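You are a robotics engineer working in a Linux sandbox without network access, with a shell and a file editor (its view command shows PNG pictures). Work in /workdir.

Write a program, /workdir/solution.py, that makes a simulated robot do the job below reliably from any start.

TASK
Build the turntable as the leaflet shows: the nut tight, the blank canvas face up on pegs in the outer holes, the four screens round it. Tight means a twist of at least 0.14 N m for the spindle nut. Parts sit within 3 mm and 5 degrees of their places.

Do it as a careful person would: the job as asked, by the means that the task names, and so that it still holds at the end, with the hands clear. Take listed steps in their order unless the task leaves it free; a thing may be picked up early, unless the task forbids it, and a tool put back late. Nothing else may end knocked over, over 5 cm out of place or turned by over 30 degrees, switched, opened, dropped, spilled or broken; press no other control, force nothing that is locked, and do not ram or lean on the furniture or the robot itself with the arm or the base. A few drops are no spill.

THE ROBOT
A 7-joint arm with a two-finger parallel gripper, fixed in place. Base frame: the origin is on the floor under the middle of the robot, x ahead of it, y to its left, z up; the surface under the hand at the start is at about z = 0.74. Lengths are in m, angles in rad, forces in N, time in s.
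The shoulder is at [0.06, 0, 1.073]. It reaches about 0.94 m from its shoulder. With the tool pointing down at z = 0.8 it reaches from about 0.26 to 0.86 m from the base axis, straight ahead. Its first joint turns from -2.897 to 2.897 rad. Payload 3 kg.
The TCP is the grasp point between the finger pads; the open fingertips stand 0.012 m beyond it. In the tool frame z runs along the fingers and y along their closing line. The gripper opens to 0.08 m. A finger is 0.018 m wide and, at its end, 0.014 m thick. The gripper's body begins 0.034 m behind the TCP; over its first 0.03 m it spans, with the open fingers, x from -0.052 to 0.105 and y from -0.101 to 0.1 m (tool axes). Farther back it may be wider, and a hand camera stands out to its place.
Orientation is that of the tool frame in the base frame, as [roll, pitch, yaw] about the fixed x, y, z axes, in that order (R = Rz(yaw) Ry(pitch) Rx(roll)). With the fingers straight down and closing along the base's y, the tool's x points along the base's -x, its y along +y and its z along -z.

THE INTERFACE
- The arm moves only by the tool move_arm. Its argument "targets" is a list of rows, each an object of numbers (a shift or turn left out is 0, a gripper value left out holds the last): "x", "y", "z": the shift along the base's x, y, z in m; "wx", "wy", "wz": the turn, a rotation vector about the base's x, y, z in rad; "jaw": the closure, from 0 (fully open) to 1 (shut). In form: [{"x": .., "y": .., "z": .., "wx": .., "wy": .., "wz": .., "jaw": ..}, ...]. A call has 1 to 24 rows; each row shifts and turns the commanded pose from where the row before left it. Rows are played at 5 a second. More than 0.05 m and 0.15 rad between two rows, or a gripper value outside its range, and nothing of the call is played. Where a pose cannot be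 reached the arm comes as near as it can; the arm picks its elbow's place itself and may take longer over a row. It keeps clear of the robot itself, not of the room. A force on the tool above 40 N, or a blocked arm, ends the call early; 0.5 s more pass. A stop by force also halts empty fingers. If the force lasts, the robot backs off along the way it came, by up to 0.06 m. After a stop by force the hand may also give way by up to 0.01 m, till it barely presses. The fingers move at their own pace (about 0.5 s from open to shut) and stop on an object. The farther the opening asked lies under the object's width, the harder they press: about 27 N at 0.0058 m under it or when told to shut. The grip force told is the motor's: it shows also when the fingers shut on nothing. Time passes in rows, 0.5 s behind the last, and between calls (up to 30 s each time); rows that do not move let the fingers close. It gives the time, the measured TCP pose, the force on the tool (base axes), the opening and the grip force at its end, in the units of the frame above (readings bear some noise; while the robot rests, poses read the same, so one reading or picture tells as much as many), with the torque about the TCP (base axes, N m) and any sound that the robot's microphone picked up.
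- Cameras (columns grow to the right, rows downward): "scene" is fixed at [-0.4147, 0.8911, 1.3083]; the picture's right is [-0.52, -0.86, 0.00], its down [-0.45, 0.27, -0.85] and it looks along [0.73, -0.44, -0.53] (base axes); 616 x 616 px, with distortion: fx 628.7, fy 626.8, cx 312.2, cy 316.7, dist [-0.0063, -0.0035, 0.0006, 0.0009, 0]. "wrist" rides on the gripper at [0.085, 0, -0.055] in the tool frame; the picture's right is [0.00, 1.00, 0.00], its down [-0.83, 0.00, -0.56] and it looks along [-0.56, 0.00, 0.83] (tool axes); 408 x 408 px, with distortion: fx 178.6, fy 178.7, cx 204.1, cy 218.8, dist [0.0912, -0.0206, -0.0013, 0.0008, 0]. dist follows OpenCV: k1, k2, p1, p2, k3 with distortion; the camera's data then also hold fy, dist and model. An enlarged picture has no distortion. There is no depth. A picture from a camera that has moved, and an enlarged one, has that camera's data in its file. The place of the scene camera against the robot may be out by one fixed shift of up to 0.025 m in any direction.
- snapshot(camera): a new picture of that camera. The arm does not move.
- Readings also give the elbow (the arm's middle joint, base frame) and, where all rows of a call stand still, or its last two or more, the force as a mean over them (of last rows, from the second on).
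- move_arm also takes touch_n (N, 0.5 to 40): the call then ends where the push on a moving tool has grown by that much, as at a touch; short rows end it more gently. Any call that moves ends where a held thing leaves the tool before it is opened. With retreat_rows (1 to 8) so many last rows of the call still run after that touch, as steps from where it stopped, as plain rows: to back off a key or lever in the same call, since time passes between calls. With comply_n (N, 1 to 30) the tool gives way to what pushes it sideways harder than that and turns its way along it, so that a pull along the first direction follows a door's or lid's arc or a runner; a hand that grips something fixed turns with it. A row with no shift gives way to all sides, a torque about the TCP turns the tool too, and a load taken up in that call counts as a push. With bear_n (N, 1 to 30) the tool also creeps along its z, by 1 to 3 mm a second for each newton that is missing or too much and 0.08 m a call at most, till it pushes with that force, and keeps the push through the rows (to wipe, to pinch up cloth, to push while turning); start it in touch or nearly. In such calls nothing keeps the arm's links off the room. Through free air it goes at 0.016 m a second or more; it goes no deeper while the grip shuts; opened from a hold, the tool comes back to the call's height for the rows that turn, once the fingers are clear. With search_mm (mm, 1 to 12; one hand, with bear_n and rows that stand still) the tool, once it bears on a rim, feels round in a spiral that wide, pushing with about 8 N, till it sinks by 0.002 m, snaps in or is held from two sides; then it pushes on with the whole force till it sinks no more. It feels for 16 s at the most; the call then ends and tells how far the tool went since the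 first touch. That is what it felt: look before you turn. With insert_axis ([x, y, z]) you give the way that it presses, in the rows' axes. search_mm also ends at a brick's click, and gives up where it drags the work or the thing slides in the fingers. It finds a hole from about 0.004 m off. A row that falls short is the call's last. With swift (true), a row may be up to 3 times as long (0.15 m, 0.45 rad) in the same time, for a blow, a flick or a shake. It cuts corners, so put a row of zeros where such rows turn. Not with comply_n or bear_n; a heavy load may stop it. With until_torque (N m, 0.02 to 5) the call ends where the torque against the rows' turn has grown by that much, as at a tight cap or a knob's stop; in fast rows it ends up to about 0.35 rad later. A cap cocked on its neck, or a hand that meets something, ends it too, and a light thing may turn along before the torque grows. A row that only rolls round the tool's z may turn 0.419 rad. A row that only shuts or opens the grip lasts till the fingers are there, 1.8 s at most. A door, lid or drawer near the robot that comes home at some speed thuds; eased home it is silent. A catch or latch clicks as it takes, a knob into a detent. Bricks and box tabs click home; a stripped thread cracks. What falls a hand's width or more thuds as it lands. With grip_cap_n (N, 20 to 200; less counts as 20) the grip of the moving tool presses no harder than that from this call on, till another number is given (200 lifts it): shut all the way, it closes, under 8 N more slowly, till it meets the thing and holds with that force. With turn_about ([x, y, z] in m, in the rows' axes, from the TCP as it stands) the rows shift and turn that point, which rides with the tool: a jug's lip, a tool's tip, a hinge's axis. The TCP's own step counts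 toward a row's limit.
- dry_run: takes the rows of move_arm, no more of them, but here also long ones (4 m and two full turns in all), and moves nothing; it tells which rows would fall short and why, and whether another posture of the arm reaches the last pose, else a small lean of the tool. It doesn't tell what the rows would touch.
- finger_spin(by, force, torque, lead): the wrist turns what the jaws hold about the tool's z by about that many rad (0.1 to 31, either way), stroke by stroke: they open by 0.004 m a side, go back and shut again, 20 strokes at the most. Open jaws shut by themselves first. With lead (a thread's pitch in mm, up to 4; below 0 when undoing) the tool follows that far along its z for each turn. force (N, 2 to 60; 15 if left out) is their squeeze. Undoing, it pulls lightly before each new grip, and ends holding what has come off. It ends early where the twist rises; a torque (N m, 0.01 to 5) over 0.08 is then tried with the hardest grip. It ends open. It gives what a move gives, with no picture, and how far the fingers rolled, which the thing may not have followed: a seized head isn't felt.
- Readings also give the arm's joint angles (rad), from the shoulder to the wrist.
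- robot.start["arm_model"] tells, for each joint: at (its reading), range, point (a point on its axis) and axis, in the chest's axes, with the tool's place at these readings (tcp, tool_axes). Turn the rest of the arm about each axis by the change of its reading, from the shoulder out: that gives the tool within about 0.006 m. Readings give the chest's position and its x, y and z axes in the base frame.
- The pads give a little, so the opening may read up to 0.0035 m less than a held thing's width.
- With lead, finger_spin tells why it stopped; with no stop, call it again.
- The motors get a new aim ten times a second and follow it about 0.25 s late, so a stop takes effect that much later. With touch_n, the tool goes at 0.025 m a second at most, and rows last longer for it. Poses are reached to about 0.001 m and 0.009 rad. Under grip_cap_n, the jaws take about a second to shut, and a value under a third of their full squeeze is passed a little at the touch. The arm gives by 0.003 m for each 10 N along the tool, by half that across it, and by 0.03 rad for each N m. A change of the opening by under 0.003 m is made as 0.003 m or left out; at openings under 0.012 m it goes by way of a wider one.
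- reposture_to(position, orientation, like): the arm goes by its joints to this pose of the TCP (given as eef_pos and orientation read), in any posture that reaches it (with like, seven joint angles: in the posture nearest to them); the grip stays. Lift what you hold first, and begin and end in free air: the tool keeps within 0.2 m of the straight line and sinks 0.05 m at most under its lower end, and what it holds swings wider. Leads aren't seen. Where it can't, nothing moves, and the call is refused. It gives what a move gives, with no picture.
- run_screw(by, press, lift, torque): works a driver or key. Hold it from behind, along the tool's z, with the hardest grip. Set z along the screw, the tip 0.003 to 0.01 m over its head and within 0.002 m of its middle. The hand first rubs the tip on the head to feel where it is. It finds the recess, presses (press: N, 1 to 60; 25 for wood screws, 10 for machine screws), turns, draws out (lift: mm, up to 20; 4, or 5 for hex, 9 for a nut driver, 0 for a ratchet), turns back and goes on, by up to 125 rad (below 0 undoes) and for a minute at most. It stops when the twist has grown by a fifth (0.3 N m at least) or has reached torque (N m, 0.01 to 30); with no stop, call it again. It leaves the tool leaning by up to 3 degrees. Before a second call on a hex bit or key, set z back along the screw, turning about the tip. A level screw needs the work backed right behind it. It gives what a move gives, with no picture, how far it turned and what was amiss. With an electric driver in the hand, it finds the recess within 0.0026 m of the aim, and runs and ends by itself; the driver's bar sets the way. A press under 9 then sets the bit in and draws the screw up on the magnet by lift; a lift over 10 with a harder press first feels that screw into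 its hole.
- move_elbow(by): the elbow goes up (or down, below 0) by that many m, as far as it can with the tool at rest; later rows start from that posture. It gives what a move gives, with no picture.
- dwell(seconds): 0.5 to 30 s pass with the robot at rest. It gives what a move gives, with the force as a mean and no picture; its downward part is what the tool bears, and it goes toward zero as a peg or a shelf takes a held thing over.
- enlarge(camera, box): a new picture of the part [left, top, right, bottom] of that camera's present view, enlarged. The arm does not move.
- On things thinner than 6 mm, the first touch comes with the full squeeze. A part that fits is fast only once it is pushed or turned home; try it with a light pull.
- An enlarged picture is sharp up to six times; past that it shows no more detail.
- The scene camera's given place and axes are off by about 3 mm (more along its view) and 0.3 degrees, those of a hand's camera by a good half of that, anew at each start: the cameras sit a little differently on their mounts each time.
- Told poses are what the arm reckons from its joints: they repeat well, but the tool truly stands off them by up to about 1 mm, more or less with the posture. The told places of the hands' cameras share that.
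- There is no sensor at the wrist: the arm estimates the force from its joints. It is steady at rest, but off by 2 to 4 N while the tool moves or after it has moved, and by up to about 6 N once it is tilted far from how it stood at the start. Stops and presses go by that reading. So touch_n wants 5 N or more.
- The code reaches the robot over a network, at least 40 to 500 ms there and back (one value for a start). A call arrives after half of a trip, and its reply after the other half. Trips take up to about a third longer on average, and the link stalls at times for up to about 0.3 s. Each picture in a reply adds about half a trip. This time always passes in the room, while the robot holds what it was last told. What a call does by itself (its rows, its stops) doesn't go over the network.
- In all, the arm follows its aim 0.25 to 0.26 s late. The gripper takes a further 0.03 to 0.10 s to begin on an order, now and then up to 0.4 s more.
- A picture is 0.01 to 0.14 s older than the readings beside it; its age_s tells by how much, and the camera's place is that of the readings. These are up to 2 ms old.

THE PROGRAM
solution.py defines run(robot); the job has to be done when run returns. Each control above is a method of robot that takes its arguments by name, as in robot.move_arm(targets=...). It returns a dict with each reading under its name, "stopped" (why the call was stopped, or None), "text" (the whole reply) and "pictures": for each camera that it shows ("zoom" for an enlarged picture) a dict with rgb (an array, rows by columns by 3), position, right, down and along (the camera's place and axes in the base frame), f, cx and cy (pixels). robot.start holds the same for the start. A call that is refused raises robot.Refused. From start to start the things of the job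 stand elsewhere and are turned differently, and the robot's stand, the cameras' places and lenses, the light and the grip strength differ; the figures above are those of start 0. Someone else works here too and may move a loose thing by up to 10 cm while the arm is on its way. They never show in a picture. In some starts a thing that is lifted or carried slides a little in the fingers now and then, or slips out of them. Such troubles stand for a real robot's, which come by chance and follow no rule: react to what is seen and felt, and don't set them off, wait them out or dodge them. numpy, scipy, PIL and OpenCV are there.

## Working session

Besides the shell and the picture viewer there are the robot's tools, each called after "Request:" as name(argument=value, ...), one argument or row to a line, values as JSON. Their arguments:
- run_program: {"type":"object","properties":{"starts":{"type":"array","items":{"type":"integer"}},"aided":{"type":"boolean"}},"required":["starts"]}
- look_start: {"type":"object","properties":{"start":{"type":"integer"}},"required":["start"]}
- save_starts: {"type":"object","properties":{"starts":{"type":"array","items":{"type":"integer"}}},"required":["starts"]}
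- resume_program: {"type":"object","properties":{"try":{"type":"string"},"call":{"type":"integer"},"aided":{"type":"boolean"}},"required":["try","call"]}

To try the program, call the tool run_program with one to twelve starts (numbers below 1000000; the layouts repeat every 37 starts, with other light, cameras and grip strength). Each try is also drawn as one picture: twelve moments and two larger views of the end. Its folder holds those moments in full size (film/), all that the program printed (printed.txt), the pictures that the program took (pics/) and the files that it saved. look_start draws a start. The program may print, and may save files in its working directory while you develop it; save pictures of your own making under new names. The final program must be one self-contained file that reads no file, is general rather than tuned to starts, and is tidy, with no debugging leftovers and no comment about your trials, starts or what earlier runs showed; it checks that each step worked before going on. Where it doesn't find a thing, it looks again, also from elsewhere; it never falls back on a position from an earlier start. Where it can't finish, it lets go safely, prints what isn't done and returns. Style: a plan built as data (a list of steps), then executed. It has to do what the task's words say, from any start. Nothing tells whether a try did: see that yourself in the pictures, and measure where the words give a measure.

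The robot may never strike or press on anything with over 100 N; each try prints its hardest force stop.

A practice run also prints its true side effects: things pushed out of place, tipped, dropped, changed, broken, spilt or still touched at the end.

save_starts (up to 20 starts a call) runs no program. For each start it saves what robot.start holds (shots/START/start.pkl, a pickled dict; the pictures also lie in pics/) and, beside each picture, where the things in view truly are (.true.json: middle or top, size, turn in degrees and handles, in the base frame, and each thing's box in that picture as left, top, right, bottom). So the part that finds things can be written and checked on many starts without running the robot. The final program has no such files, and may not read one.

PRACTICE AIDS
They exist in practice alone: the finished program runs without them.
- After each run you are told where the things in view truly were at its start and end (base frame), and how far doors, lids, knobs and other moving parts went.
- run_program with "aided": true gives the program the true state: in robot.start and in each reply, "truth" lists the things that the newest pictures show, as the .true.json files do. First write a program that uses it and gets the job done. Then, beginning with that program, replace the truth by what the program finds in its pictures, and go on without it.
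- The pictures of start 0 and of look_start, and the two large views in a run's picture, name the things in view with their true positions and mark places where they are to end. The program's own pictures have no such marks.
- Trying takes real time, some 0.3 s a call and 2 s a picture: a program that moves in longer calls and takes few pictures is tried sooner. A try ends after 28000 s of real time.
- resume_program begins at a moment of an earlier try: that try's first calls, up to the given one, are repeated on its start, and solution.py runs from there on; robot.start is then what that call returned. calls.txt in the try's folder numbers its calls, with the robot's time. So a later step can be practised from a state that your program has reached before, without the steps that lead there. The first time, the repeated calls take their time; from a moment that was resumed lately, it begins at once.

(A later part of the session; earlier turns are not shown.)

```bash
cd /workdir && ls -la src dev runs | head -100 && cat src/a_head.py src/b_shapes.py
```

```text
dev:
total 24396
drwxr-xr-x 2 agent agent    4096 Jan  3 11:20 .
drwxr-xr-x 8 agent agent    4096 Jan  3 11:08 ..
-rw-r--r-- 1 agent agent    5059 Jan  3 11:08 L.py
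-rw-r--r-- 1 agent agent    1412 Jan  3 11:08 V.py
-rw-r--r-- 1 agent agent    1630 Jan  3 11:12 blob.py
-rw-r--r-- 1 agent agent    1282 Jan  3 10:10 e1.py
-rw-r--r-- 1 agent agent    1416 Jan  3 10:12 e2.py
-rw-r--r-- 1 agent agent    1265 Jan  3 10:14 e3.py
-rw-r--r-- 1 agent agent    2520 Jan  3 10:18 e4.py
-rw-r--r-- 1 agent agent    1776 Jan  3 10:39 e5.py
-rw-r--r-- 1 agent agent    2338 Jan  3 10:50 e6.py
-rw-r--r-- 1 agent agent    2829 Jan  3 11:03 e7.py
-rw-r--r-- 1 agent agent    2449 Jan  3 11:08 e8.py
-rw-r--r-- 1 agent agent     424 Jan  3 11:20 e9.py
-rw-r--r-- 1 agent agent    1211 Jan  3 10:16 f1.py
-rw-r--r-- 1 agent agent     590 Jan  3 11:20 hook.py
-rw-r--r-- 1 agent agent    1638 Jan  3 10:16 kin.py
-rw-r--r-- 1 agent agent    3636 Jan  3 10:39 lib0.py
-rw-r--r-- 1 agent agent 2764342 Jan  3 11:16 m.png
-rw-r--r-- 1 agent agent 3074212 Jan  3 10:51 m2.png
-rw-r--r-- 1 agent agent     501 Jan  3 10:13 meas.py
-rw-r--r-- 1 agent agent     541 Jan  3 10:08 mont.py
-rw-r--r-- 1 agent agent    1999 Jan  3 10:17 plot.py
-rw-r--r-- 1 agent agent    2742 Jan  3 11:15 shapefit.py
-rw-r--r-- 1 agent agent 4613706 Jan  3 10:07 sheet0.png
-rw-r--r-- 1 agent agent 4697172 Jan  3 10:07 sheet18.png
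-rw-r--r-- 1 agent agent 4567614 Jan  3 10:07 sheet27.png
-rw-r--r-- 1 agent agent  474507 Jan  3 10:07 sheet36.png
-rw-r--r-- 1 agent agent 4597069 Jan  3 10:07 sheet9.png
-rw-r--r-- 1 agent agent     461 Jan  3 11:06 show.py
-rw-r--r-- 1 agent agent    1426 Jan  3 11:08 t1.py
-rw-r--r-- 1 agent agent     521 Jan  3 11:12 t2.py
-rw-r--r-- 1 agent agent     563 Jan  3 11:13 t3.py
-rw-r--r-- 1 agent agent    1170 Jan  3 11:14 t4.py
-rw-r--r-- 1 agent agent    1685 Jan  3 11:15 t5.py
-rw-r--r-- 1 agent agent    1894 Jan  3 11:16 t6.py
-rw-r--r-- 1 agent agent     445 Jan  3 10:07 tab.py
-rw-r--r-- 1 agent agent   52486 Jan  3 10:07 tab.txt

runs:
total 120
drwxr-xr-x 30 agent agent 4096 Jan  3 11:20 .
drwxr-xr-x  8 agent agent 4096 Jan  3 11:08 ..
drwxr-xr-x  3 agent agent 4096 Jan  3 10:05 002_start1
drwxr-xr-x  4 agent agent 4096 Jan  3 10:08 004_start3
drwxr-xr-x  4 agent agent 4096 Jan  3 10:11 005_start3
drwxr-xr-x  4 agent agent 4096 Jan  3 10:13 006_start5
drwxr-xr-x  4 agent agent 4096 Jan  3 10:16 007_start5
drwxr-xr-x  4 agent agent 4096 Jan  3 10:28 008_start20
drwxr-xr-x  4 agent agent 4096 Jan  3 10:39 009_start20
drwxr-xr-x  4 agent agent 4096 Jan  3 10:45 010_start20
drwxr-xr-x  4 agent agent 4096 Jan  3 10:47 011_start20
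drwxr-xr-x  4 agent agent 4096 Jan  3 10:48 012_start20
drwxr-xr-x  4 agent agent 4096 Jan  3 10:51 013_start20
drwxr-xr-x  4 agent agent 4096 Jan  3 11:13 014_start0
drwxr-xr-x  4 agent agent 4096 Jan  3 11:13 014_start20
drwxr-xr-x  4 agent agent 4096 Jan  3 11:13 014_start3
drwxr-xr-x  4 agent agent 4096 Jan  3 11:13 014_start5
drwxr-xr-x  4 agent agent 4096 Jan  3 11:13 015_start0
drwxr-xr-x  4 agent agent 4096 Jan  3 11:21 016_start1
drwxr-xr-x  4 agent agent 4096 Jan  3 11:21 016_start18
drwxr-xr-x  4 agent agent 4096 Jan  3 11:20 016_start2
drwxr-xr-x  4 agent agent 4096 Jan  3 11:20 016_start22
drwxr-xr-x  4 agent agent 4096 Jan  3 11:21 016_start25
drwxr-xr-x  4 agent agent 4096 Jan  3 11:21 016_start27
drwxr-xr-x  4 agent agent 4096 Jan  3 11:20 016_start29
drwxr-xr-x  4 agent agent 4096 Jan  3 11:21 016_start3
drwxr-xr-x  4 agent agent 4096 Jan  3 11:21 016_start31
drwxr-xr-x  4 agent agent 4096 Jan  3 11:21 016_start32
drwxr-xr-x  4 agent agent 4096 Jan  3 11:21 016_start4
drwxr-xr-x  4 agent agent 4096 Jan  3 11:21 016_start7

src:
total 44
drwxr-xr-x 2 agent agent 4096 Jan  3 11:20 .
drwxr-xr-x 8 agent agent 4096 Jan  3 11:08 ..
-rw-r--r-- 1 agent agent 1812 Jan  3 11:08 a_head.py
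-rw-r--r-- 1 agent agent 5885 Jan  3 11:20 b_shapes.py
-rw-r--r-- 1 agent agent 9050 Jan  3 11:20 c_pictures.py
-rw-r--r-- 1 agent agent 8530 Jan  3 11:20 e_arm.py
"""Builds the pouring turntable from its loose parts, guided by the wrist camera."""
import itertools
from dataclasses import dataclass, field

import cv2
import numpy as np
from scipy.spatial import ConvexHull, cKDTree
from scipy.spatial.transform import Rotation

MM = 0.001
DEG = np.pi / 180
TABLE = 0.74
UP = np.array([0.0, 0.0, 1.0])


class Trouble(Exception):
    """A step did not have the effect that it should have."""


# ---------------------------------------------------------------- poses (4 x 4 matrices)

def shift(x=0.0, y=0.0, z=0.0):
    T = np.eye(4)
    T[:3, 3] = x, y, z
    return T


def turn(x=0.0, y=0.0, z=0.0):
    T = np.eye(4)
    T[:3, :3] = cv2.Rodrigues(np.array([x, y, z], float))[0]
    return T


def twist(six):
    return shift(*six[:3]) @ turn(*six[3:])


def untwist(T):
    return np.r_[T[:3, 3], Rotation.from_matrix(T[:3, :3]).as_rotvec()]


def inv(T):
    out = np.eye(4)
    out[:3, :3] = T[:3, :3].T
    out[:3, 3] = -T[:3, :3].T @ T[:3, 3]
    return out


def carry(T, points):
    return np.asarray(points) @ T[:3, :3].T + T[:3, 3]


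def at(T):
    return T[:3, 3].copy()


def moved_to(T, point):
    out = T.copy()
    out[:3, 3] = point
    return out


def yaw_of(T):
    return np.arctan2(T[1, 0], T[0, 0])


def flat(x, y, z, yaw=0.0):
    return shift(x, y, z) @ turn(z=yaw)


def wrap(angle, period=2 * np.pi):
    return (angle + period / 2) % period - period / 2


def unit(v):
    return v / np.maximum(np.linalg.norm(v, axis=-1, keepdims=True), 1e-12)


def grid(*axes):
    return np.stack(np.meshgrid(*axes, indexing="ij"), -1).reshape(-1, len(axes))


def pointing_down(point, heading, lean=0.0):
    """The tool with its camera looking along heading; lean swings the fingers that way."""
    return flat(*point, heading) @ turn(y=np.pi - lean)


# ---------------------------------------------------------------- shapes (sizes in mm)

def box(x, y, z):
    return grid(x, y, z) * MM


def lathe(*profile, centre=(0, 0), sides=36):
    """A convex solid of revolution from (radius, height) pairs."""
    a = np.arange(sides) * 2 * np.pi / sides
    return np.array([(centre[0] + r * c, centre[1] + r * s, z)
                     for r, z in profile for c, s in zip(np.cos(a), np.sin(a))]) * MM


def rim(radius, z, centre=(0, 0)):
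    """The mouth of a hole, as a disc without thickness."""
    return lathe((radius, z - 0.01), (radius, z + 0.01), centre=centre)


def all_round(*solids):
    return [carry(turn(z=k * np.pi / 2), s) for k in range(4) for s in solids]


class Shape:
    """A union of convex solids, with points along its edges and over its skin."""

    def __init__(self, *solids, marks=(), pitch=3 * MM):
        self.planes, self.balls, edges, skin = [], [], [], []
        for n, corners in enumerate([*solids, *marks]):
            hull = ConvexHull(corners)
            edges += self._edges(hull, pitch / 3)
            if n < len(solids):
                self.planes.append(np.unique(hull.equations.round(6), axis=0))
                middle = (corners.min(0) + corners.max(0)) / 2
                self.balls.append((middle, np.linalg.norm(corners - middle, axis=1).max()))
                skin += [self._fill(*corners[face], max(pitch, hull.area ** 0.5 / 40)) for face in hull.simplices]
        self.corners = np.concatenate(solids)
        self.points, self.runs, self.faces_a, self.faces_b = np.concatenate(edges, 1)
        self.sharp = (self.faces_a * self.faces_b).sum(1) < np.cos(25 * DEG)
        skin = np.concatenate([self.points[self.sharp], *skin])
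        self.skin = skin[np.unique(np.round(skin / pitch * 1.2), axis=0, return_index=True)[1]]

    @staticmethod
    def _edges(hull, pitch):
        found, normals = [], hull.equations[:, :3]
        for face, (corners, others) in enumerate(zip(hull.simplices, hull.neighbors)):
            for k, other in enumerate(others):
                if other > face and normals[face] @ normals[other] < 0.9999:
                    a, b = hull.points[np.delete(corners, k)]
                    count = int(np.ceil(np.linalg.norm(b - a) / pitch - 0.05))
                    points = a + np.outer((np.arange(count) + 0.5) / max(count, 1), b - a)
                    found.append(np.stack(np.broadcast_arrays(points, unit(b - a), normals[face], normals[other])))
        return found

    @staticmethod
    def _fill(a, b, c, pitch):
        steps = [np.linspace(0, 1, 2 + int(np.linalg.norm(end - a) / pitch)) for end in (b, c)]
        s = grid(*steps)
        return a + s[s.sum(1) < 1.001] @ [b - a, c - a]

    def hides(self, points, eye, shrink=0.2 * MM):
        """Which of the points lie behind or inside the shape, seen from eye (shape's frame)."""
        hidden = np.zeros(len(points), bool)
        rays = eye - points
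        for planes, (middle, radius) in zip(self.planes, self.balls):
            near = np.flatnonzero(~hidden & (np.linalg.norm(np.cross(unit(rays), middle - points), axis=1) < radius))
            height = points[near] @ planes[:, :3].T + planes[:, 3] + shrink
            rate = rays[near] @ planes[:, :3].T + 1e-12
            reach = -height / rate
            enter = np.where(rate < 0, reach, 0).max(1, initial=0)
            leave = np.where(rate > 0, reach, 1).min(1, initial=1)
            hidden[near] = enter < leave
        return hidden


def finger(side):
    """The pad, tip and shank of a shut finger as the camera sees them, in the tool's frame."""
    pad, tip = box((-8.8, 8.8), (0.05, 9.5), (-5.7, 9.45)), box((-8.8, 8.8), (9.5, 14.45), (-5.7, 9.5))
    shank = np.r_[box((-9, 9), (8, 15.5), (-5.7,)), box((-10.5, 10.5), (15, 26.5), (-23, -36))]
    return [solid * (1, side, 1) for solid in (pad, tip, shank)]


def post():
    """A corner post of the base: its core and the flared walls of its two slots."""
    walls = [np.r_[box((106.2, 118.2), (back, slot), (14, 59.3)), box((106.2, 118.2), (back, mouth), (64,))]
             for back, slot, mouth in ((118.2, 122.25, 120.4), (130.15, 126.1, 128.05))]
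    return [box((118.3, 129.9), (118.3, 129.9), (14, 63.8)), *walls, *[wall[:, [1, 0, 2]] for wall in walls]]


def lug():
    foot = [(12.5, 12.5), (26, 12.5), (12.5, 26), (20.3, 20.3)]
    top = [(14.5, 14.5), (25, 14.5), (14.5, 25), (20.3, 20.3)]
    return np.array([(*p, z) for ring, z in ((foot, 14), (foot, 28), (top, 32)) for p in ring]) * MM


def bar(notch):
    """An arm of the cross, with the heights between which its middle is solid."""
    halves = [box(ends, (-11.9, 11.9), (0, 14)) for ends in ((-97, -12.5), (12.5, 97))]
    holes = [rim(4.35, 14, (x, 0)) for x in (-80, -55, 55, 80)]
    return Shape(*halves, box((-12.5, 12.5), (-11.9, 11.9), notch), marks=[*holes, rim(6.55, notch[1])])


FINGERS = {side: Shape(*finger(side)) for side in (-1, 1)}
PALM = Shape(box((-32, 32), (-102, 102), (-125, -34)), pitch=20 * MM)
SPINDLE = Shape(lathe((6, 14), (6, 61.5), (5.1, 64)), lathe((4, 64), (4, 69.5), (3, 72)))
BASE = Shape(box((-140, 140), (-140, 140), (1, 13)), *all_round(*post()))
RING = Shape(lathe((20.9, 0), (20.9, 12)), marks=[rim(7.6, 12)])
HUB = Shape(lathe((28.9, 0), (28.9, 14)), *all_round(lug()), marks=[rim(6.4, 14)])
YELLOW, ORANGE = bar((0, 7)), bar((7, 14))
COLLAR = Shape(lathe((13.8, 0), (13.8, 9)), marks=[rim(7.5, 9)])
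NUT = Shape(lathe((14.4, 3), (14.4, 15)), lathe((8, 0), (8, 3)), marks=[rim(4.1, 15)])
PEG = Shape(lathe((11.95, -9.9), (11.95, 10)), lathe((2.55, -23), (4.05, -19.5), (4.05, -9.9)),
            lathe((4, 10), (4, 14.4), (1.25, 24.2)))
CANVAS = Shape(box((-75, 75), (-75, 75), (0, 17)))
SCREEN = Shape(box((-116, 116), (-1.5, 1.5), (0, 105)))
HOLDER = Shape(box((-111, 111), (-21, 21), (0, 4)), box((-97, 97), (-12, 12), (4, 22)))
```

```bash
cd /workdir && cat src/c_pictures.py src/e_arm.py
```

```text
# ---------------------------------------------------------------- pictures and fits

@dataclass
class Thing:
    name: str
    shape: Shape
    pose: np.ndarray


def camera_pose(data):
    T = np.eye(4)
    T[:3] = np.transpose([data["right"], data["down"], data["along"], data["position"]])
    T[:3, :3] = Rotation.from_matrix(T[:3, :3]).as_matrix()
    return T


class Picture:
    """An undistorted wrist picture with the tool's pose and the camera's mounting error."""

    def __init__(self, data, mount, opening, error):
        self.rgb = np.float32(data["rgb"])
        self.f, self.centre = data["f"], np.array([data["cx"], data["cy"]]) - 0.5
        self.tool, self.mount, self.opening = camera_pose(data) @ inv(mount), mount, opening
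        self.correct(error)
        self._tensors = {}

    def correct(self, error):
        self.camera = self.tool @ error @ self.mount
        self.eye = at(self.camera)

    def hand(self):
        fingers = [Thing("finger", shape, self.tool @ shift(y=side * self.opening / 2)) for side, shape in FINGERS.items()]
        return [Thing("palm", PALM, self.tool), *fingers]

    def project(self, points):
        local = (points - self.eye) @ self.camera[:3, :3]
        return self.centre + self.f * local[..., :2] / np.maximum(local[..., 2:], 1e-4)

    def on_level(self, pixels, z):
        rays = np.c_[(pixels - self.centre) / self.f, np.ones(len(pixels))] @ self.camera[:3, :3].T
        return self.eye + rays * ((z - self.eye[2]) / np.minimum(rays[:, 2:], -1e-3))

    def holds(self, pixels, margin=2):
        return ((pixels >= margin) & (pixels <= len(self.rgb) - 1 - margin)).all(-1)

    def sees(self, points, things=(), hand=True):
        seen = self.holds(self.project(points))
        for thing in [*self.hand() * hand, *things]:
            back, left = inv(thing.pose), np.flatnonzero(seen)
            seen[left] = ~thing.shape.hides(carry(back, points[left]), carry(back, self.eye))
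        return seen

    def motion(self, points, frame):
        """Pixels moved by the points for a small shift and turn along the axes of frame."""
        axes = frame[:3, :3].T
        ways = np.concatenate([np.broadcast_to(axes, (len(points), 3, 3)),
                               np.cross(axes, (points - at(frame))[:, None])], 1)
        return (self.project(points[:, None] + 1e-5 * ways) - self.project(points)[:, None]) / 1e-5

    def tensor(self, blur):
        """Edge strength by direction (cosine and sine of twice its angle), 1 for a clear edge."""
        if blur not in self._tensors:
            smooth = cv2.GaussianBlur(self.rgb, (0, 0), 1.0)
            gx, gy = (cv2.Sobel(smooth, -1, *d, scale=1 / 8) for d in ((1, 0), (0, 1)))
            parts = np.dstack([(gx * gx - gy * gy).sum(2), 2 * (gx * gy).sum(2), (gx * gx + gy * gy).sum(2)])
            floor = 8 * np.percentile(parts[..., 2], 40) + 1.0
            local = cv2.GaussianBlur(parts[..., 2], (0, 0), 1.5)
            strength = parts[..., :2] / (0.6 * parts[..., 2] + 0.4 * local + floor)[..., None]
            self._tensors[blur] = cv2.GaussianBlur(strength, (0, 0), blur) * max(1, blur / 1.6)
        return self._tensors[blur]


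def sample(image, pixels):
    pixels = np.float32(pixels)
    return cv2.remap(image, pixels[..., 0], pixels[..., 1], cv2.INTER_LINEAR, borderMode=cv2.BORDER_REPLICATE)


def outline(thing, picture, others=(), spacing=4, hand=True):
    """The visible edge points of a thing, and the edges' normals in the picture."""
    shape = thing.shape
    to_eye = carry(inv(thing.pose), picture.eye) - shape.points
    front_a, front_b = (to_eye * shape.faces_a).sum(1) > 0, (to_eye * shape.faces_b).sum(1) > 0
    index = np.flatnonzero((front_a != front_b) | (front_a & shape.sharp))
    points = carry(thing.pose, shape.points[index])
    pixels = picture.project(points)
    along = unit(picture.project(carry(thing.pose, shape.points[index] + 1e-4 * shape.runs[index])) - pixels)
    keep = np.flatnonzero(picture.holds(pixels))
    keep = keep[picture.sees(points[keep], [thing, *others], hand)]
    cells = np.c_[pixels[keep] // spacing, np.abs(along[keep, 0]) > 0.7]
    keep = keep[np.unique(cells, axis=0, return_index=True)[1]]
    return points[keep], along[keep, ::-1] * (1, -1)


def edge_offsets(picture, points, normals, reach):
    """How far along its normal the nearest clear edge lies from each point, and its weight."""
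    steps = np.arange(-reach - 2, reach + 2.1, 0.5)
    lines = picture.project(points)[:, None] + steps[:, None] * normals[:, None]
    aside = (normals[:, ::-1] * (1, -1))[:, None]
    profile = sum(sample(picture.rgb, lines + k * aside) for k in (-1.5, -0.5, 0.5, 1.5)) / 4
    profile = cv2.GaussianBlur(profile, (9, 1), 1.4)
    slope = np.linalg.norm(profile[:, 2:] - profile[:, :-2], axis=2)
    steps, before, middle, after = steps[2:-2], slope[:, :-2], slope[:, 1:-1], slope[:, 2:]
    clear = middle ** 2 / (middle ** 2 + (2.5 * np.percentile(slope, 30) + 1) ** 2)
    merit = (middle >= before) * (middle > after) * clear * middle ** 0.5 * np.exp(-(steps / reach) ** 2)
    best = np.arange(len(points)), merit.argmax(1)
    bend = np.minimum(before[best] - 2 * middle[best] + after[best], -1e-6)
    offsets = steps[best[1]] + 0.25 * np.clip((before[best] - after[best]) / bend, -2, 2)
    return offsets, clear[best] ** 2 * (merit[best] > 0)


def measure(thing, picture, frame, reach, others=(), hand=True):
    """Equations that tie a small move of the thing to the edges near its outline."""
    points, normals = outline(thing, picture, others, hand=hand)
    if not len(points):
        return []
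    rows = (picture.motion(points, frame) * normals[:, None]).sum(2)
    return [(rows, *edge_offsets(picture, points, normals, reach))]


def scan(thing, pictures, moves, frame, others=(), blur=2.0, hand=True):
    """The share of the outline that lies on edges, for each small move (six numbers in frame)."""
    total, count = np.zeros(len(moves)), 0
    for picture in pictures:
        points, normals = outline(thing, picture, others, 4 + 2 * blur, hand)
        if len(points):
            pixels = picture.project(points) + np.tensordot(moves, picture.motion(points, frame), (1, 1))
            doubled = np.c_[normals[:, 0] ** 2 - normals[:, 1] ** 2, 2 * normals[:, 0] * normals[:, 1]]
            total += ((sample(picture.tensor(blur), pixels) * doubled).sum(2) * picture.holds(pixels, 0)).sum(1)
            count += len(points)
    return total / max(count, 1)


def solve(rows, offsets, weights, spread, strayed, tolerance):
    """A robust least-squares step, held back by the expected spread of each unknown."""
    step = np.zeros(len(spread))
    for scale in (2.0, 1.4, 1.0, 1.0):
        agree = weights / (1 + ((offsets - rows @ step) / (scale * tolerance)) ** 2) ** 2
        scaled = rows * spread
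        normal = scaled.T @ (scaled * agree[:, None]) / 4 + np.eye(len(spread))
        step = spread * np.linalg.solve(normal, scaled.T @ (agree * offsets) / 4 - strayed / spread)
    return step


def fit(thing, pictures, spread, others=(), axes=None, reaches=(6, 4, 3, 2, 2)):
    """Moves the thing onto its edges in the pictures; returns the share of them that agree.

    spread tells how far it may be off along and about the axes (those of the base by default).
    """
    spread, strayed, share = np.maximum(spread, 1e-7), np.zeros(6), 0.0
    for reach in reaches:
        frame = moved_to(np.eye(4) if axes is None else axes, at(thing.pose))
        found = sum((measure(thing, picture, frame, reach, others) for picture in pictures), [])
        if not found:
            return 0.0
        rows, offsets, weights = map(np.concatenate, zip(*found))
        step = solve(rows, offsets, weights, spread, strayed, reach / 2)
        strayed += step
        thing.pose = frame @ twist(step) @ inv(frame) @ thing.pose
        share = np.mean(weights * (np.abs(offsets - rows @ step) < 1.5))
    return share


def camera_error(pictures):
    """The camera's mounting error in the tool's frame, from pictures of the fingers."""
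    for picture in pictures:
        picture.correct(np.eye(4))
    frame, spread = shift(z=3 * MM), np.r_[[2 * MM] * 3, [0.002] * 3]
    moves = np.c_[grid(*[np.arange(-6, 6.1, 0.6) * MM] * 3), np.zeros((21 ** 3, 3))]
    scores = sum(scan(finger, [p], moves, p.tool, blur=3, hand=False) for p in pictures for finger in p.hand()[1:])
    strayed, steps = np.zeros(6), moves[scores.argmax()]
    hand = np.eye(4)
    for reach in (8, 6, 4, 3, 2, 2):
        strayed += steps
        hand = frame @ twist(steps) @ inv(frame) @ hand
        found = []
        for picture in pictures:
            picture.correct(inv(hand))
            for finger in picture.hand()[1:]:
                found += measure(finger, picture, picture.tool @ frame, reach, hand=False)
        rows, offsets, weights = map(np.concatenate, zip(*found))
        steps = solve(rows, offsets, weights, spread, strayed, reach / 2)
    return inv(hand), np.mean(weights * (np.abs(offsets) < 1.5))


# ---------------------------------------------------------------- the arm

class Chain:
    """The arm's kinematics, for many postures at a time."""

    def __init__(self, start):
        model, chest = start["arm_model"], np.eye(4)
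        chest[:3] = np.transpose([*start["chest axes"], start["chest position"]])
        self.zero, (self.low, self.high) = np.array(model["at"]), np.transpose(model["range"])
        self.points, self.axes = carry(chest, model["point"]), unit(model["axis"] @ chest[:3, :3].T)
        self.home = moved_to(tool_pose(start), carry(chest, model["tcp"]))
        self.skew = np.array([np.cross(np.eye(3), axis) for axis in self.axes])
        self.shoulder = self.points[0]

    def forward(self, q):
        """The tool's poses, and a point and the axis of each joint."""
        angle = (np.atleast_2d(q) - self.zero)[..., None, None]
        links = np.tile(np.eye(4), (len(angle), 7, 1, 1))
        links[..., :3, :3] += np.sin(angle) * self.skew + (1 - np.cos(angle)) * (self.skew @ self.skew)
        links[..., :3, 3] = self.points - (links[..., :3, :3] @ self.points[..., None])[..., 0]
        for k in range(1, 7):
            links[:, k] = links[:, k - 1] @ links[:, k]
        points = (links[..., :3, :3] @ self.points[..., None])[..., 0] + links[..., :3, 3]
        return links[:, -1] @ self.home, points, (links[..., :3, :3] @ self.axes[..., None])[..., 0]

    def strain(self, q):
        """Grows near the joints' limits, with the arm stretched and with the elbow swung out."""
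        off = (2 * q - self.low - self.high) / (self.high - self.low)
        return (off ** 8).sum(-1) * 2 + 0.25 * q[..., 2] ** 2 + 3 * np.maximum(0.95 - q[..., 3], 0) ** 2

    def solve(self, targets, seeds, rounds=40, relax=True):
        """Postures that reach the targets, found from the seeds; rows of NaN where there is none."""
        q = np.array(seeds, float, ndmin=2)
        targets = np.broadcast_to(targets, (len(q), 4, 4))
        for k in range(rounds):
            tool, points, axes = self.forward(q)
            wrong = Rotation.from_matrix(targets[:, :3, :3] @ tool[:, :3, :3].transpose(0, 2, 1)).as_rotvec()
            error = np.c_[targets[:, :3, 3] - tool[:, :3, 3], 0.3 * wrong]
            ways = np.concatenate([np.cross(axes, tool[:, None, :3, 3] - points), 0.3 * axes], 2)
            back = ways @ np.linalg.inv(ways.transpose(0, 2, 1) @ ways + 2e-4 * np.eye(6))
            step = (back @ error[..., None])[..., 0]
            if relax and k < rounds - 8:
                ease = np.clip((self.strain(q)[:, None] - self.strain(q[:, None] + 0.01 * np.eye(7))) * 25, -0.2, 0.2)
                step += ease - (back @ (ease[:, None] @ ways).transpose(0, 2, 1))[..., 0]
            step *= np.minimum(1, 0.4 / (np.abs(step).max(1, keepdims=True) + 1e-9))
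            q = np.clip(q + step, self.low + 0.07, self.high - 0.07)
        q[(np.linalg.norm(error, axis=1) > 0.5 * MM) | (q[:, 3] < 0.6)] = np.nan
        return q

    def postures(self, target, near):
        """The different postures that reach the target, the easiest first."""
        wrist = carry(target, (0, 0, -0.2)) - self.shoulder
        facing = np.arctan2(wrist[1], wrist[0])
        seeds = [(facing, 0.3, 0, 1.9, roll, 1.3, spin) for roll in (-1.6, 0, 1.6) for spin in (-2.9, -0.8, 1.3)]
        q = self.solve(target, [near, *seeds])
        q = q[~np.isnan(q[:, 0]) & (np.abs(q[:, 2]) < 1.3)]
        q = q[np.argsort(self.strain(q) + 0.03 * np.abs(q - near).sum(1))]
        return [a for k, a in enumerate(q) if all(np.abs(a - b).max() > 0.6 for b in q[:k])]


def tool_pose(reply):
    T = shift(*reply["eef_pos"])
    T[:3, :3] = Rotation.from_euler("xyz", reply["orientation"]).as_matrix()
    return T


class Arm:
    """Moves and pictures; every move starts from the measured pose."""

    def __init__(self, robot):
        self.robot, self.chain, self.reply = robot, Chain(robot.start), robot.start
        self.tool = tool_pose(robot.start)
        self.lens = robot.snapshot(camera="wrist")["pictures"]["wrist"]
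        self.mount, self.error = inv(self.tool) @ camera_pose(self.lens), np.eye(4)

    @property
    def joints(self):
        return np.array(self.reply["joint angles"])

    @property
    def width(self):
        return self.reply["width"]

    def note(self, reply):
        self.reply, self.tool = reply, tool_pose(reply)
        return reply["stopped"]

    def play(self, rows, **options):
        """Plays rows; tells why they were cut short, if they were."""
        for first in range(0, len(rows), 24):
            stopped = self.note(self.robot.move_arm(targets=rows[first:first + 24], **options))
            if stopped:
                return stopped
        return None

    def rows(self, poses, speed):
        """Rows that lead from the present pose through the poses, in straight lines."""
        rows = []
        for a, b in zip([self.tool, *poses], poses):
            step = np.r_[at(b) - at(a), untwist(b @ inv(a))[3:]]
            count = 1 + int(max(np.linalg.norm(step[:3]), np.linalg.norm(step[3:]) / 3) * 5 / speed)
            rows += [dict(zip(("x", "y", "z", "wx", "wy", "wz"), (step / count).tolist())) for _ in range(count)]
        return rows

    def move(self, *poses, speed=0.12, **options):
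        return self.play(self.rows(poses, speed), **options)

    def settle(self, target, within=0.35 * MM):
        """Moves to the target and takes out what the joints' friction leaves."""
        for attempt in range(4):
            off = untwist(inv(target) @ self.tool)
            if np.linalg.norm(off[:3]) < within and np.linalg.norm(off[3:]) < 0.008:
                break
            if self.move(target):
                raise Trouble("the hand was stopped on its way")

    def swing(self, posture):
        """Goes to the posture along a straight line in the joints' space."""
        start = self.joints
        for share in np.linspace(0, 1, 2 + int(np.abs(posture - start).max() / 1.2))[1:]:
            q = start + share * (posture - start)
            T = self.chain.forward(q)[0][0]
            try:
                stopped = self.note(self.robot.reposture_to(
                    position=at(T).tolist(), orientation=Rotation.from_matrix(T[:3, :3]).as_euler("xyz").tolist(),
                    like=q.tolist()))
            except self.robot.Refused:
                between = self.chain.forward(np.linspace(self.joints, q, 9)[1:])[0]
                stopped = self.move(*between, speed=0.2)
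            if stopped:
                raise Trouble("the arm was stopped on its way: " + stopped)

    def jaws(self, opening, **options):
        self.play([{"jaw": float(np.clip(1 - opening / 0.08, 0, 1))}] * 2, **options)

    def crop(self, middle, size):
        """An enlarged picture of a square of the wrist camera's view."""
        full = len(self.lens["rgb"])
        size = int(np.clip(size, full / 6, full))
        left, top = np.clip(np.subtract(middle, size / 2), 0, full - size).astype(int).tolist()
        reply = self.robot.enlarge(camera="wrist", box=[left, top, left + size, top + size])
        picture = Picture(reply["pictures"]["zoom"], self.mount, self.width, self.error)
        self.tool = picture.tool
        return picture

    def picture(self, points, margin=8 * MM):
        """A picture, enlarged as far as it still shows the points."""
        local = carry(inv(self.tool @ self.error @ self.mount), (np.reshape(points, (-1, 1, 3))
                      + margin * np.r_[np.eye(3), -np.eye(3)]).reshape(-1, 3))
        rays = np.clip(local[:, :2] / np.maximum(local[:, 2:], 1e-3), -1.3, 1.3)
        squared = (rays ** 2).sum(1, keepdims=True)
        bend = 1 + self.lens["dist"][0] * squared + self.lens["dist"][1] * squared ** 2
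        pixels = np.clip(self.lens["f"] * rays * bend + (self.lens["cx"], self.lens["cy"]), 0, len(self.lens["rgb"]))
        return self.crop((pixels.min(0) + pixels.max(0)) / 2, np.ptp(pixels, axis=0).max())

    def finger_pictures(self):
        pictures = []
        for opening in (0.03, 0.08):
            self.jaws(opening)
            self.play([{}])
            pictures += [self.picture(carry(self.tool, (0, side * (opening / 2 + 0.006), 0.002)), 0.02) for side in (-1, 1)]
        return pictures

    def tiles(self):
        """Enlarged pictures that together show all in front of the fingers."""
        third = len(self.lens["rgb"]) / 3
        return [self.crop(middle, third) for middle in grid((0.5, 1.5, 2.5), (0.5, 1.4)) * third]
```

```bash
cd /workdir && cat dev/hook.py dev/e9.py dev/V.py dev/show.py dev/e6.py; cat shots/0/pics/000_scene.true.json | head -80
```

```text
# ---- development hook
import pickle, time, traceback
LOG = []
_crop = Arm.crop
def _logged(self, middle, size):
    p = _crop(self, middle, size); p.n = len(LOG)
    LOG.append(dict(rgb=cv2.imencode('.png', np.uint8(p.rgb))[1], f=p.f, centre=p.centre, tool=p.tool, mount=p.mount, opening=p.opening, error=self.error, q=self.joints, tag=TAG[0]))
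    return p
TAG = ['']
EXTRA = {}
Arm.crop = _logged
_run = run
def run(robot):
    np.set_printoptions(precision=4, suppress=True, linewidth=170)
    try: _run(robot)
    finally: pickle.dump(dict(log=LOG, **EXTRA), open('log.pkl', 'wb'))

def run(robot):
    arm=Arm(robot)
    for k,az in enumerate((85,45,5,-35)):
        T=pointing_down(carry(turn(z=az*DEG),(.45,0,1.195))+(.06,0,0),az*DEG)
        arm.swing(arm.chain.postures(T,arm.joints)[0]); arm.play([{}])
        TAG[0]='fingers'
        if k==1: arm.error,sh=camera_error(arm.finger_pictures()); print(untwist(arm.error)*1e3,sh)
        if k==0: arm.jaws(.08)
        TAG[0]=f'survey{k}'; arm.tiles()
import glob,pickle,sys,time,os
sys.path.insert(0,'/workdir/dev')
from show import sheet
PIXEL=float(os.environ.get('PIX',0.5))
for f in sorted(glob.glob('/workdir/src/[a-y]_*.py')): exec(compile(open(f).read(),f,'exec'))
np.set_printoptions(precision=4,suppress=True,linewidth=170)
def toolpose(p,o):
    T=np.eye(4); T[:3,:3]=Rotation.from_euler('xyz',o).as_matrix(); T[:3,3]=p; return T
def load(run):
    D=pickle.load(open(f'/workdir/runs/{run}/log.pkl','rb')); P=[]
    for e in D['log']:
        p=Picture(e['pic'],toolpose(e['p'],e['o']),e['w'],np.eye(4)); p.tag=e['tag']; P.append(p)
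    return P,D['things']
def draw(pic,things,others=(),k=2,gain=1,crop=None):
    im=cv2.resize(np.uint8(np.clip(255*(pic.rgb/255)**(1/gain),0,255)),None,fx=k,fy=k,interpolation=cv2.INTER_CUBIC)
    for t in things:
        pts,n=outline(t,pic,others,spacing=5)
        for u in (pic.project(pts)+.5)*k-.5: cv2.circle(im,tuple(np.int32(u*16)),14,(0,255,255),-1,cv2.LINE_AA,4)
    return im
def true_thing(t):
    n=t['name']; c=t['centre']; y=t['yaw']*DEG
    S={'turntable base':BASE,'slide ring':RING,'hub':HUB,'yellow arm':YELLOW,'orange arm':ORANGE,'brass collar':COLLAR,'spindle nut':NUT,'canvas peg':PEG,'blank canvas':CANVAS,'splash screen':SCREEN}[n]
    if n=='canvas peg': return Thing(n,S,flat(*c,y)@(turn(y=np.pi/2) if t['tilt']>45 else np.eye(4)))
    return Thing(n,S,flat(c[0],c[1],t['foot_top_z'][0],y))
import pickle,sys,numpy as np
from PIL import Image
def sheet(ims,cols,out='dev/m.png',size=None):
    ims=[Image.fromarray(np.uint8(i)) for i in ims]
    if size: ims=[i.resize((size,size*i.size[1]//i.size[0]),Image.LANCZOS) for i in ims]
    w=max(i.size[0] for i in ims);h=max(i.size[1] for i in ims)
    W=Image.new('RGB',(w*min(cols,len(ims)),h*((len(ims)+cols-1)//cols)))
    for k,i in enumerate(ims): W.paste(i,((k%cols)*w,(k//cols)*h))
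    W.save(out)
def run(robot):
    a=A(robot); rad=np.radians; k=Kin(robot.start)
    np.set_printoptions(precision=4,suppress=True)
    cv=np.array(truth(robot,'blank canvas')[0]['centre']); ty=rad(45); T=Rz(ty)
    def tr(P,*n):
        r=a.zoom('scene',P,.2); return [(x['name'],x['centre'],x['yaw'],x['tilt'],x['foot_top_z']) for x in r['truth'] if x['name'] in n]
    def repost(p,R,seed):
        q=k.ik(np.array(p),R,seed,centre=0)
        a.last=robot.reposture_to(position=list(map(float,p)),orientation=list(Rot.from_matrix(R).as_euler('xyz')),like=list(q)); a.p,a.R=a.meas(); a.show('repost')
    repost(cv+T@[-.13,-.053,.2],side(ty,rad(25),1),[1.6,.3,.18,2.33,-2.02,1.08,-1.94])
    a.go(cv+T@[-.13,-.053,.028],side(ty,rad(25),1),touch_n=10); a.show()
    a.go(cv+T@[-.085,-.053,.028],touch_n=10); a.show()
    # lower pad centre 11 mm under the canvas's edge
    R=side(ty,rad(25),1); up=R[:,1]*np.sign(R[2,1])
    a.go(cv+T@[-.075+.006,-.053,-.0085-.003]+up*.04,touch_n=10,step=.005); a.show('in')
    a.zoom('wrist',cv+T@[-.06,-.02,0],.05); print(tr(a.p,'blank canvas'))
    piv=cv+T@[.065,-.053,-.0085]; th=rad(19); R2=side(ty,th,1); up2=R2[:,1]*np.sign(R2[2,1])
    p2=piv-R2[:,2]*(.14-.009)+up2*.0085
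    rows=a.rows(p2,R2,step=.003)
    for i,r in enumerate(rows): r['jaw']=(i+1)/len(rows)*(1-.024/.08)
    print(len(rows)); a.play(rows); a.show('raised'); print(tr(a.p,'blank canvas'))
    a.grip(0,1,grip_cap_n=40); a.show('shut'); print(tr(a.p,'blank canvas')); a.zoom('wrist',cv+T@[-.03,-.02,.02],.08)
    a.go(a.p+[0,0,.12],step=.02); a.show('up'); a.zoom('wrist',a.p+a.R@[.03,0,0],.07); print(tr(a.p,'blank canvas'))
    b=np.array(truth(robot,'turntable base')[0]['centre'])
    a.go(a.p+[0,0,.15]); q0=np.array(a.last['joint angles']); q1=k.ik(b+T@[.053,-.065,.33],side(ty+np.pi/2,rad(15),1),[.288,.229,.253,2.297,1.183,1.456,-.953])
    for t in np.linspace(0,1,5)[1:]:
        p,R=k.fk(q0+(q1-q0)*t)[:2]; repost(p,R,q0+(q1-q0)*t); print(tr(a.p,'blank canvas') if t==.5 else '')
    a.go(b+T@[.053,-.065,.2],side(ty+np.pi/2,rad(15),1)); a.show('level'); print(tr(a.p,'blank canvas'))
    a.zoom('wrist',a.p+a.R@[.03,0,0],.07)
    a.go(b+T@[.053,-.065,.1],side(ty+np.pi/2,rad(15),1),touch_n=10); a.show('low'); print(tr(a.p,'blank canvas'))
    a.zoom('wrist',a.p+a.R@[.03,0,0],.1)
    pickle.dump(a.log,open('log.pkl','wb'))
{"time_s": 0.0, "things": [{"name": "turntable base", "centre": [0.369, 0.457, 0.776], "size": [0.28, 0.28, 0.072], "yaw": -46.0, "tilt": 0, "foot_top_z": [0.74, 0.812], "box": [180, 253, 387, 389]}, {"name": "slide ring", "centre": [0.48, 0.196, 0.746], "size": [0.042, 0.042, 0.012], "yaw": -50.0, "tilt": 0, "foot_top_z": [0.74, 0.752], "box": [367, 256, 388, 270]}, {"name": "hub", "centre": [0.51, 0.266, 0.756], "size": [0.058, 0.058, 0.032], "yaw": -142.0, "tilt": 0, "foot_top_z": [0.74, 0.772], "box": [326, 248, 356, 275]}, {"name": "yellow arm", "centre": [0.525, 0.147, 0.747], "size": [0.194, 0.024, 0.014], "yaw": 45.0, "tilt": 0, "foot_top_z": [0.74, 0.754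], "box": [337, 238, 432, 258]}, {"name": "orange arm", "centre": [0.581, 0.132, 0.747], "size": [0.194, 0.024, 0.014], "yaw": 45.0, "tilt": 0, "foot_top_z": [0.74, 0.754], "box": [329, 228, 420, 246]}, {"name": "brass collar", "centre": [0.653, 0.103, 0.744], "size": [0.028, 0.028, 0.009], "yaw": -114.0, "tilt": 0, "foot_top_z": [0.74, 0.749], "box": [359, 220, 372, 228]}, {"name": "canvas peg", "centre": [0.399, 0.215, 0.763], "size": [0.024, 0.024, 0.047], "yaw": -146.0, "tilt": 0, "foot_top_z": [0.74, 0.787], "box": [389, 262, 402, 285]}, {"name": "canvas peg", "centre": [0.39, 0.159, 0.763], "size": [0.024, 0.024, 0.047], "yaw": 123.0, "tilt": 0, "foot_top_z": [0.74, 0.787], "box": [415, 257, 429, 280]}, {"name": "canvas peg", "centre": [0.735, 0.268, 0.752], "size": [0.024, 0.024, 0.047], "yaw": 136.0, "tilt": 90, "foot_top_z": [0.738, 0.766], "box": [274, 218, 295, 230]}, {"name": "canvas peg", "centre": [0.614, -0.034, 0.763], "size": [0.024, 0.024, 0.047], "yaw": -145.0, "tilt": 0, "foot_top_z": [0.74, 0.787], "box": [419, 200, 430, 219]}, {"name": "blank canvas", "centre": [0.179, 0.596, 0.798], "size": [0.15, 0.15, 0.017], "yaw": -45.0, "tilt": 0, "foot_top_z": [0.79, 0.807], "box": [199, 344, 338, 426]}, {"name": "splash screen", "centre": [0.028, 0.747, 0.799], "size": [0.232, 0.003, 0.105], "yaw": 45.0, "tilt": 1, "foot_top_z": [0.746, 0.851], "box": [104, 456, 321, 564]}, {"name": "splash screen", "centre": [0.05, 0.725, 0.799], "size": [0.232, 0.003, 0.105], "yaw": 45.0, "tilt": 1, "foot_top_z": [0.746, 0.851], "box": [119, 435, 327, 540]}, {"name": "splash screen", "centre": [0.074, 0.701, 0.799], "size": [0.232, 0.003, 0.105], "yaw": 45.0, "tilt": 1, "foot_top_z": [0.746, 0.851], "box": [135, 414, 333, 518]}, {"name": "splash screen", "centre": [0.095,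 0.68, 0.799], "size": [0.232, 0.003, 0.105], "yaw": 45.0, "tilt": 1, "foot_top_z": [0.746, 0.851], "box": [147, 398, 339, 496]}, {"name": "spindle nut", "centre": [0.609, 0.044, 0.748], "size": [0.03, 0.03, 0.015], "yaw": 77.0, "tilt": 0, "foot_top_z": [0.74, 0.755], "box": [392, 218, 405, 228]}]}
```

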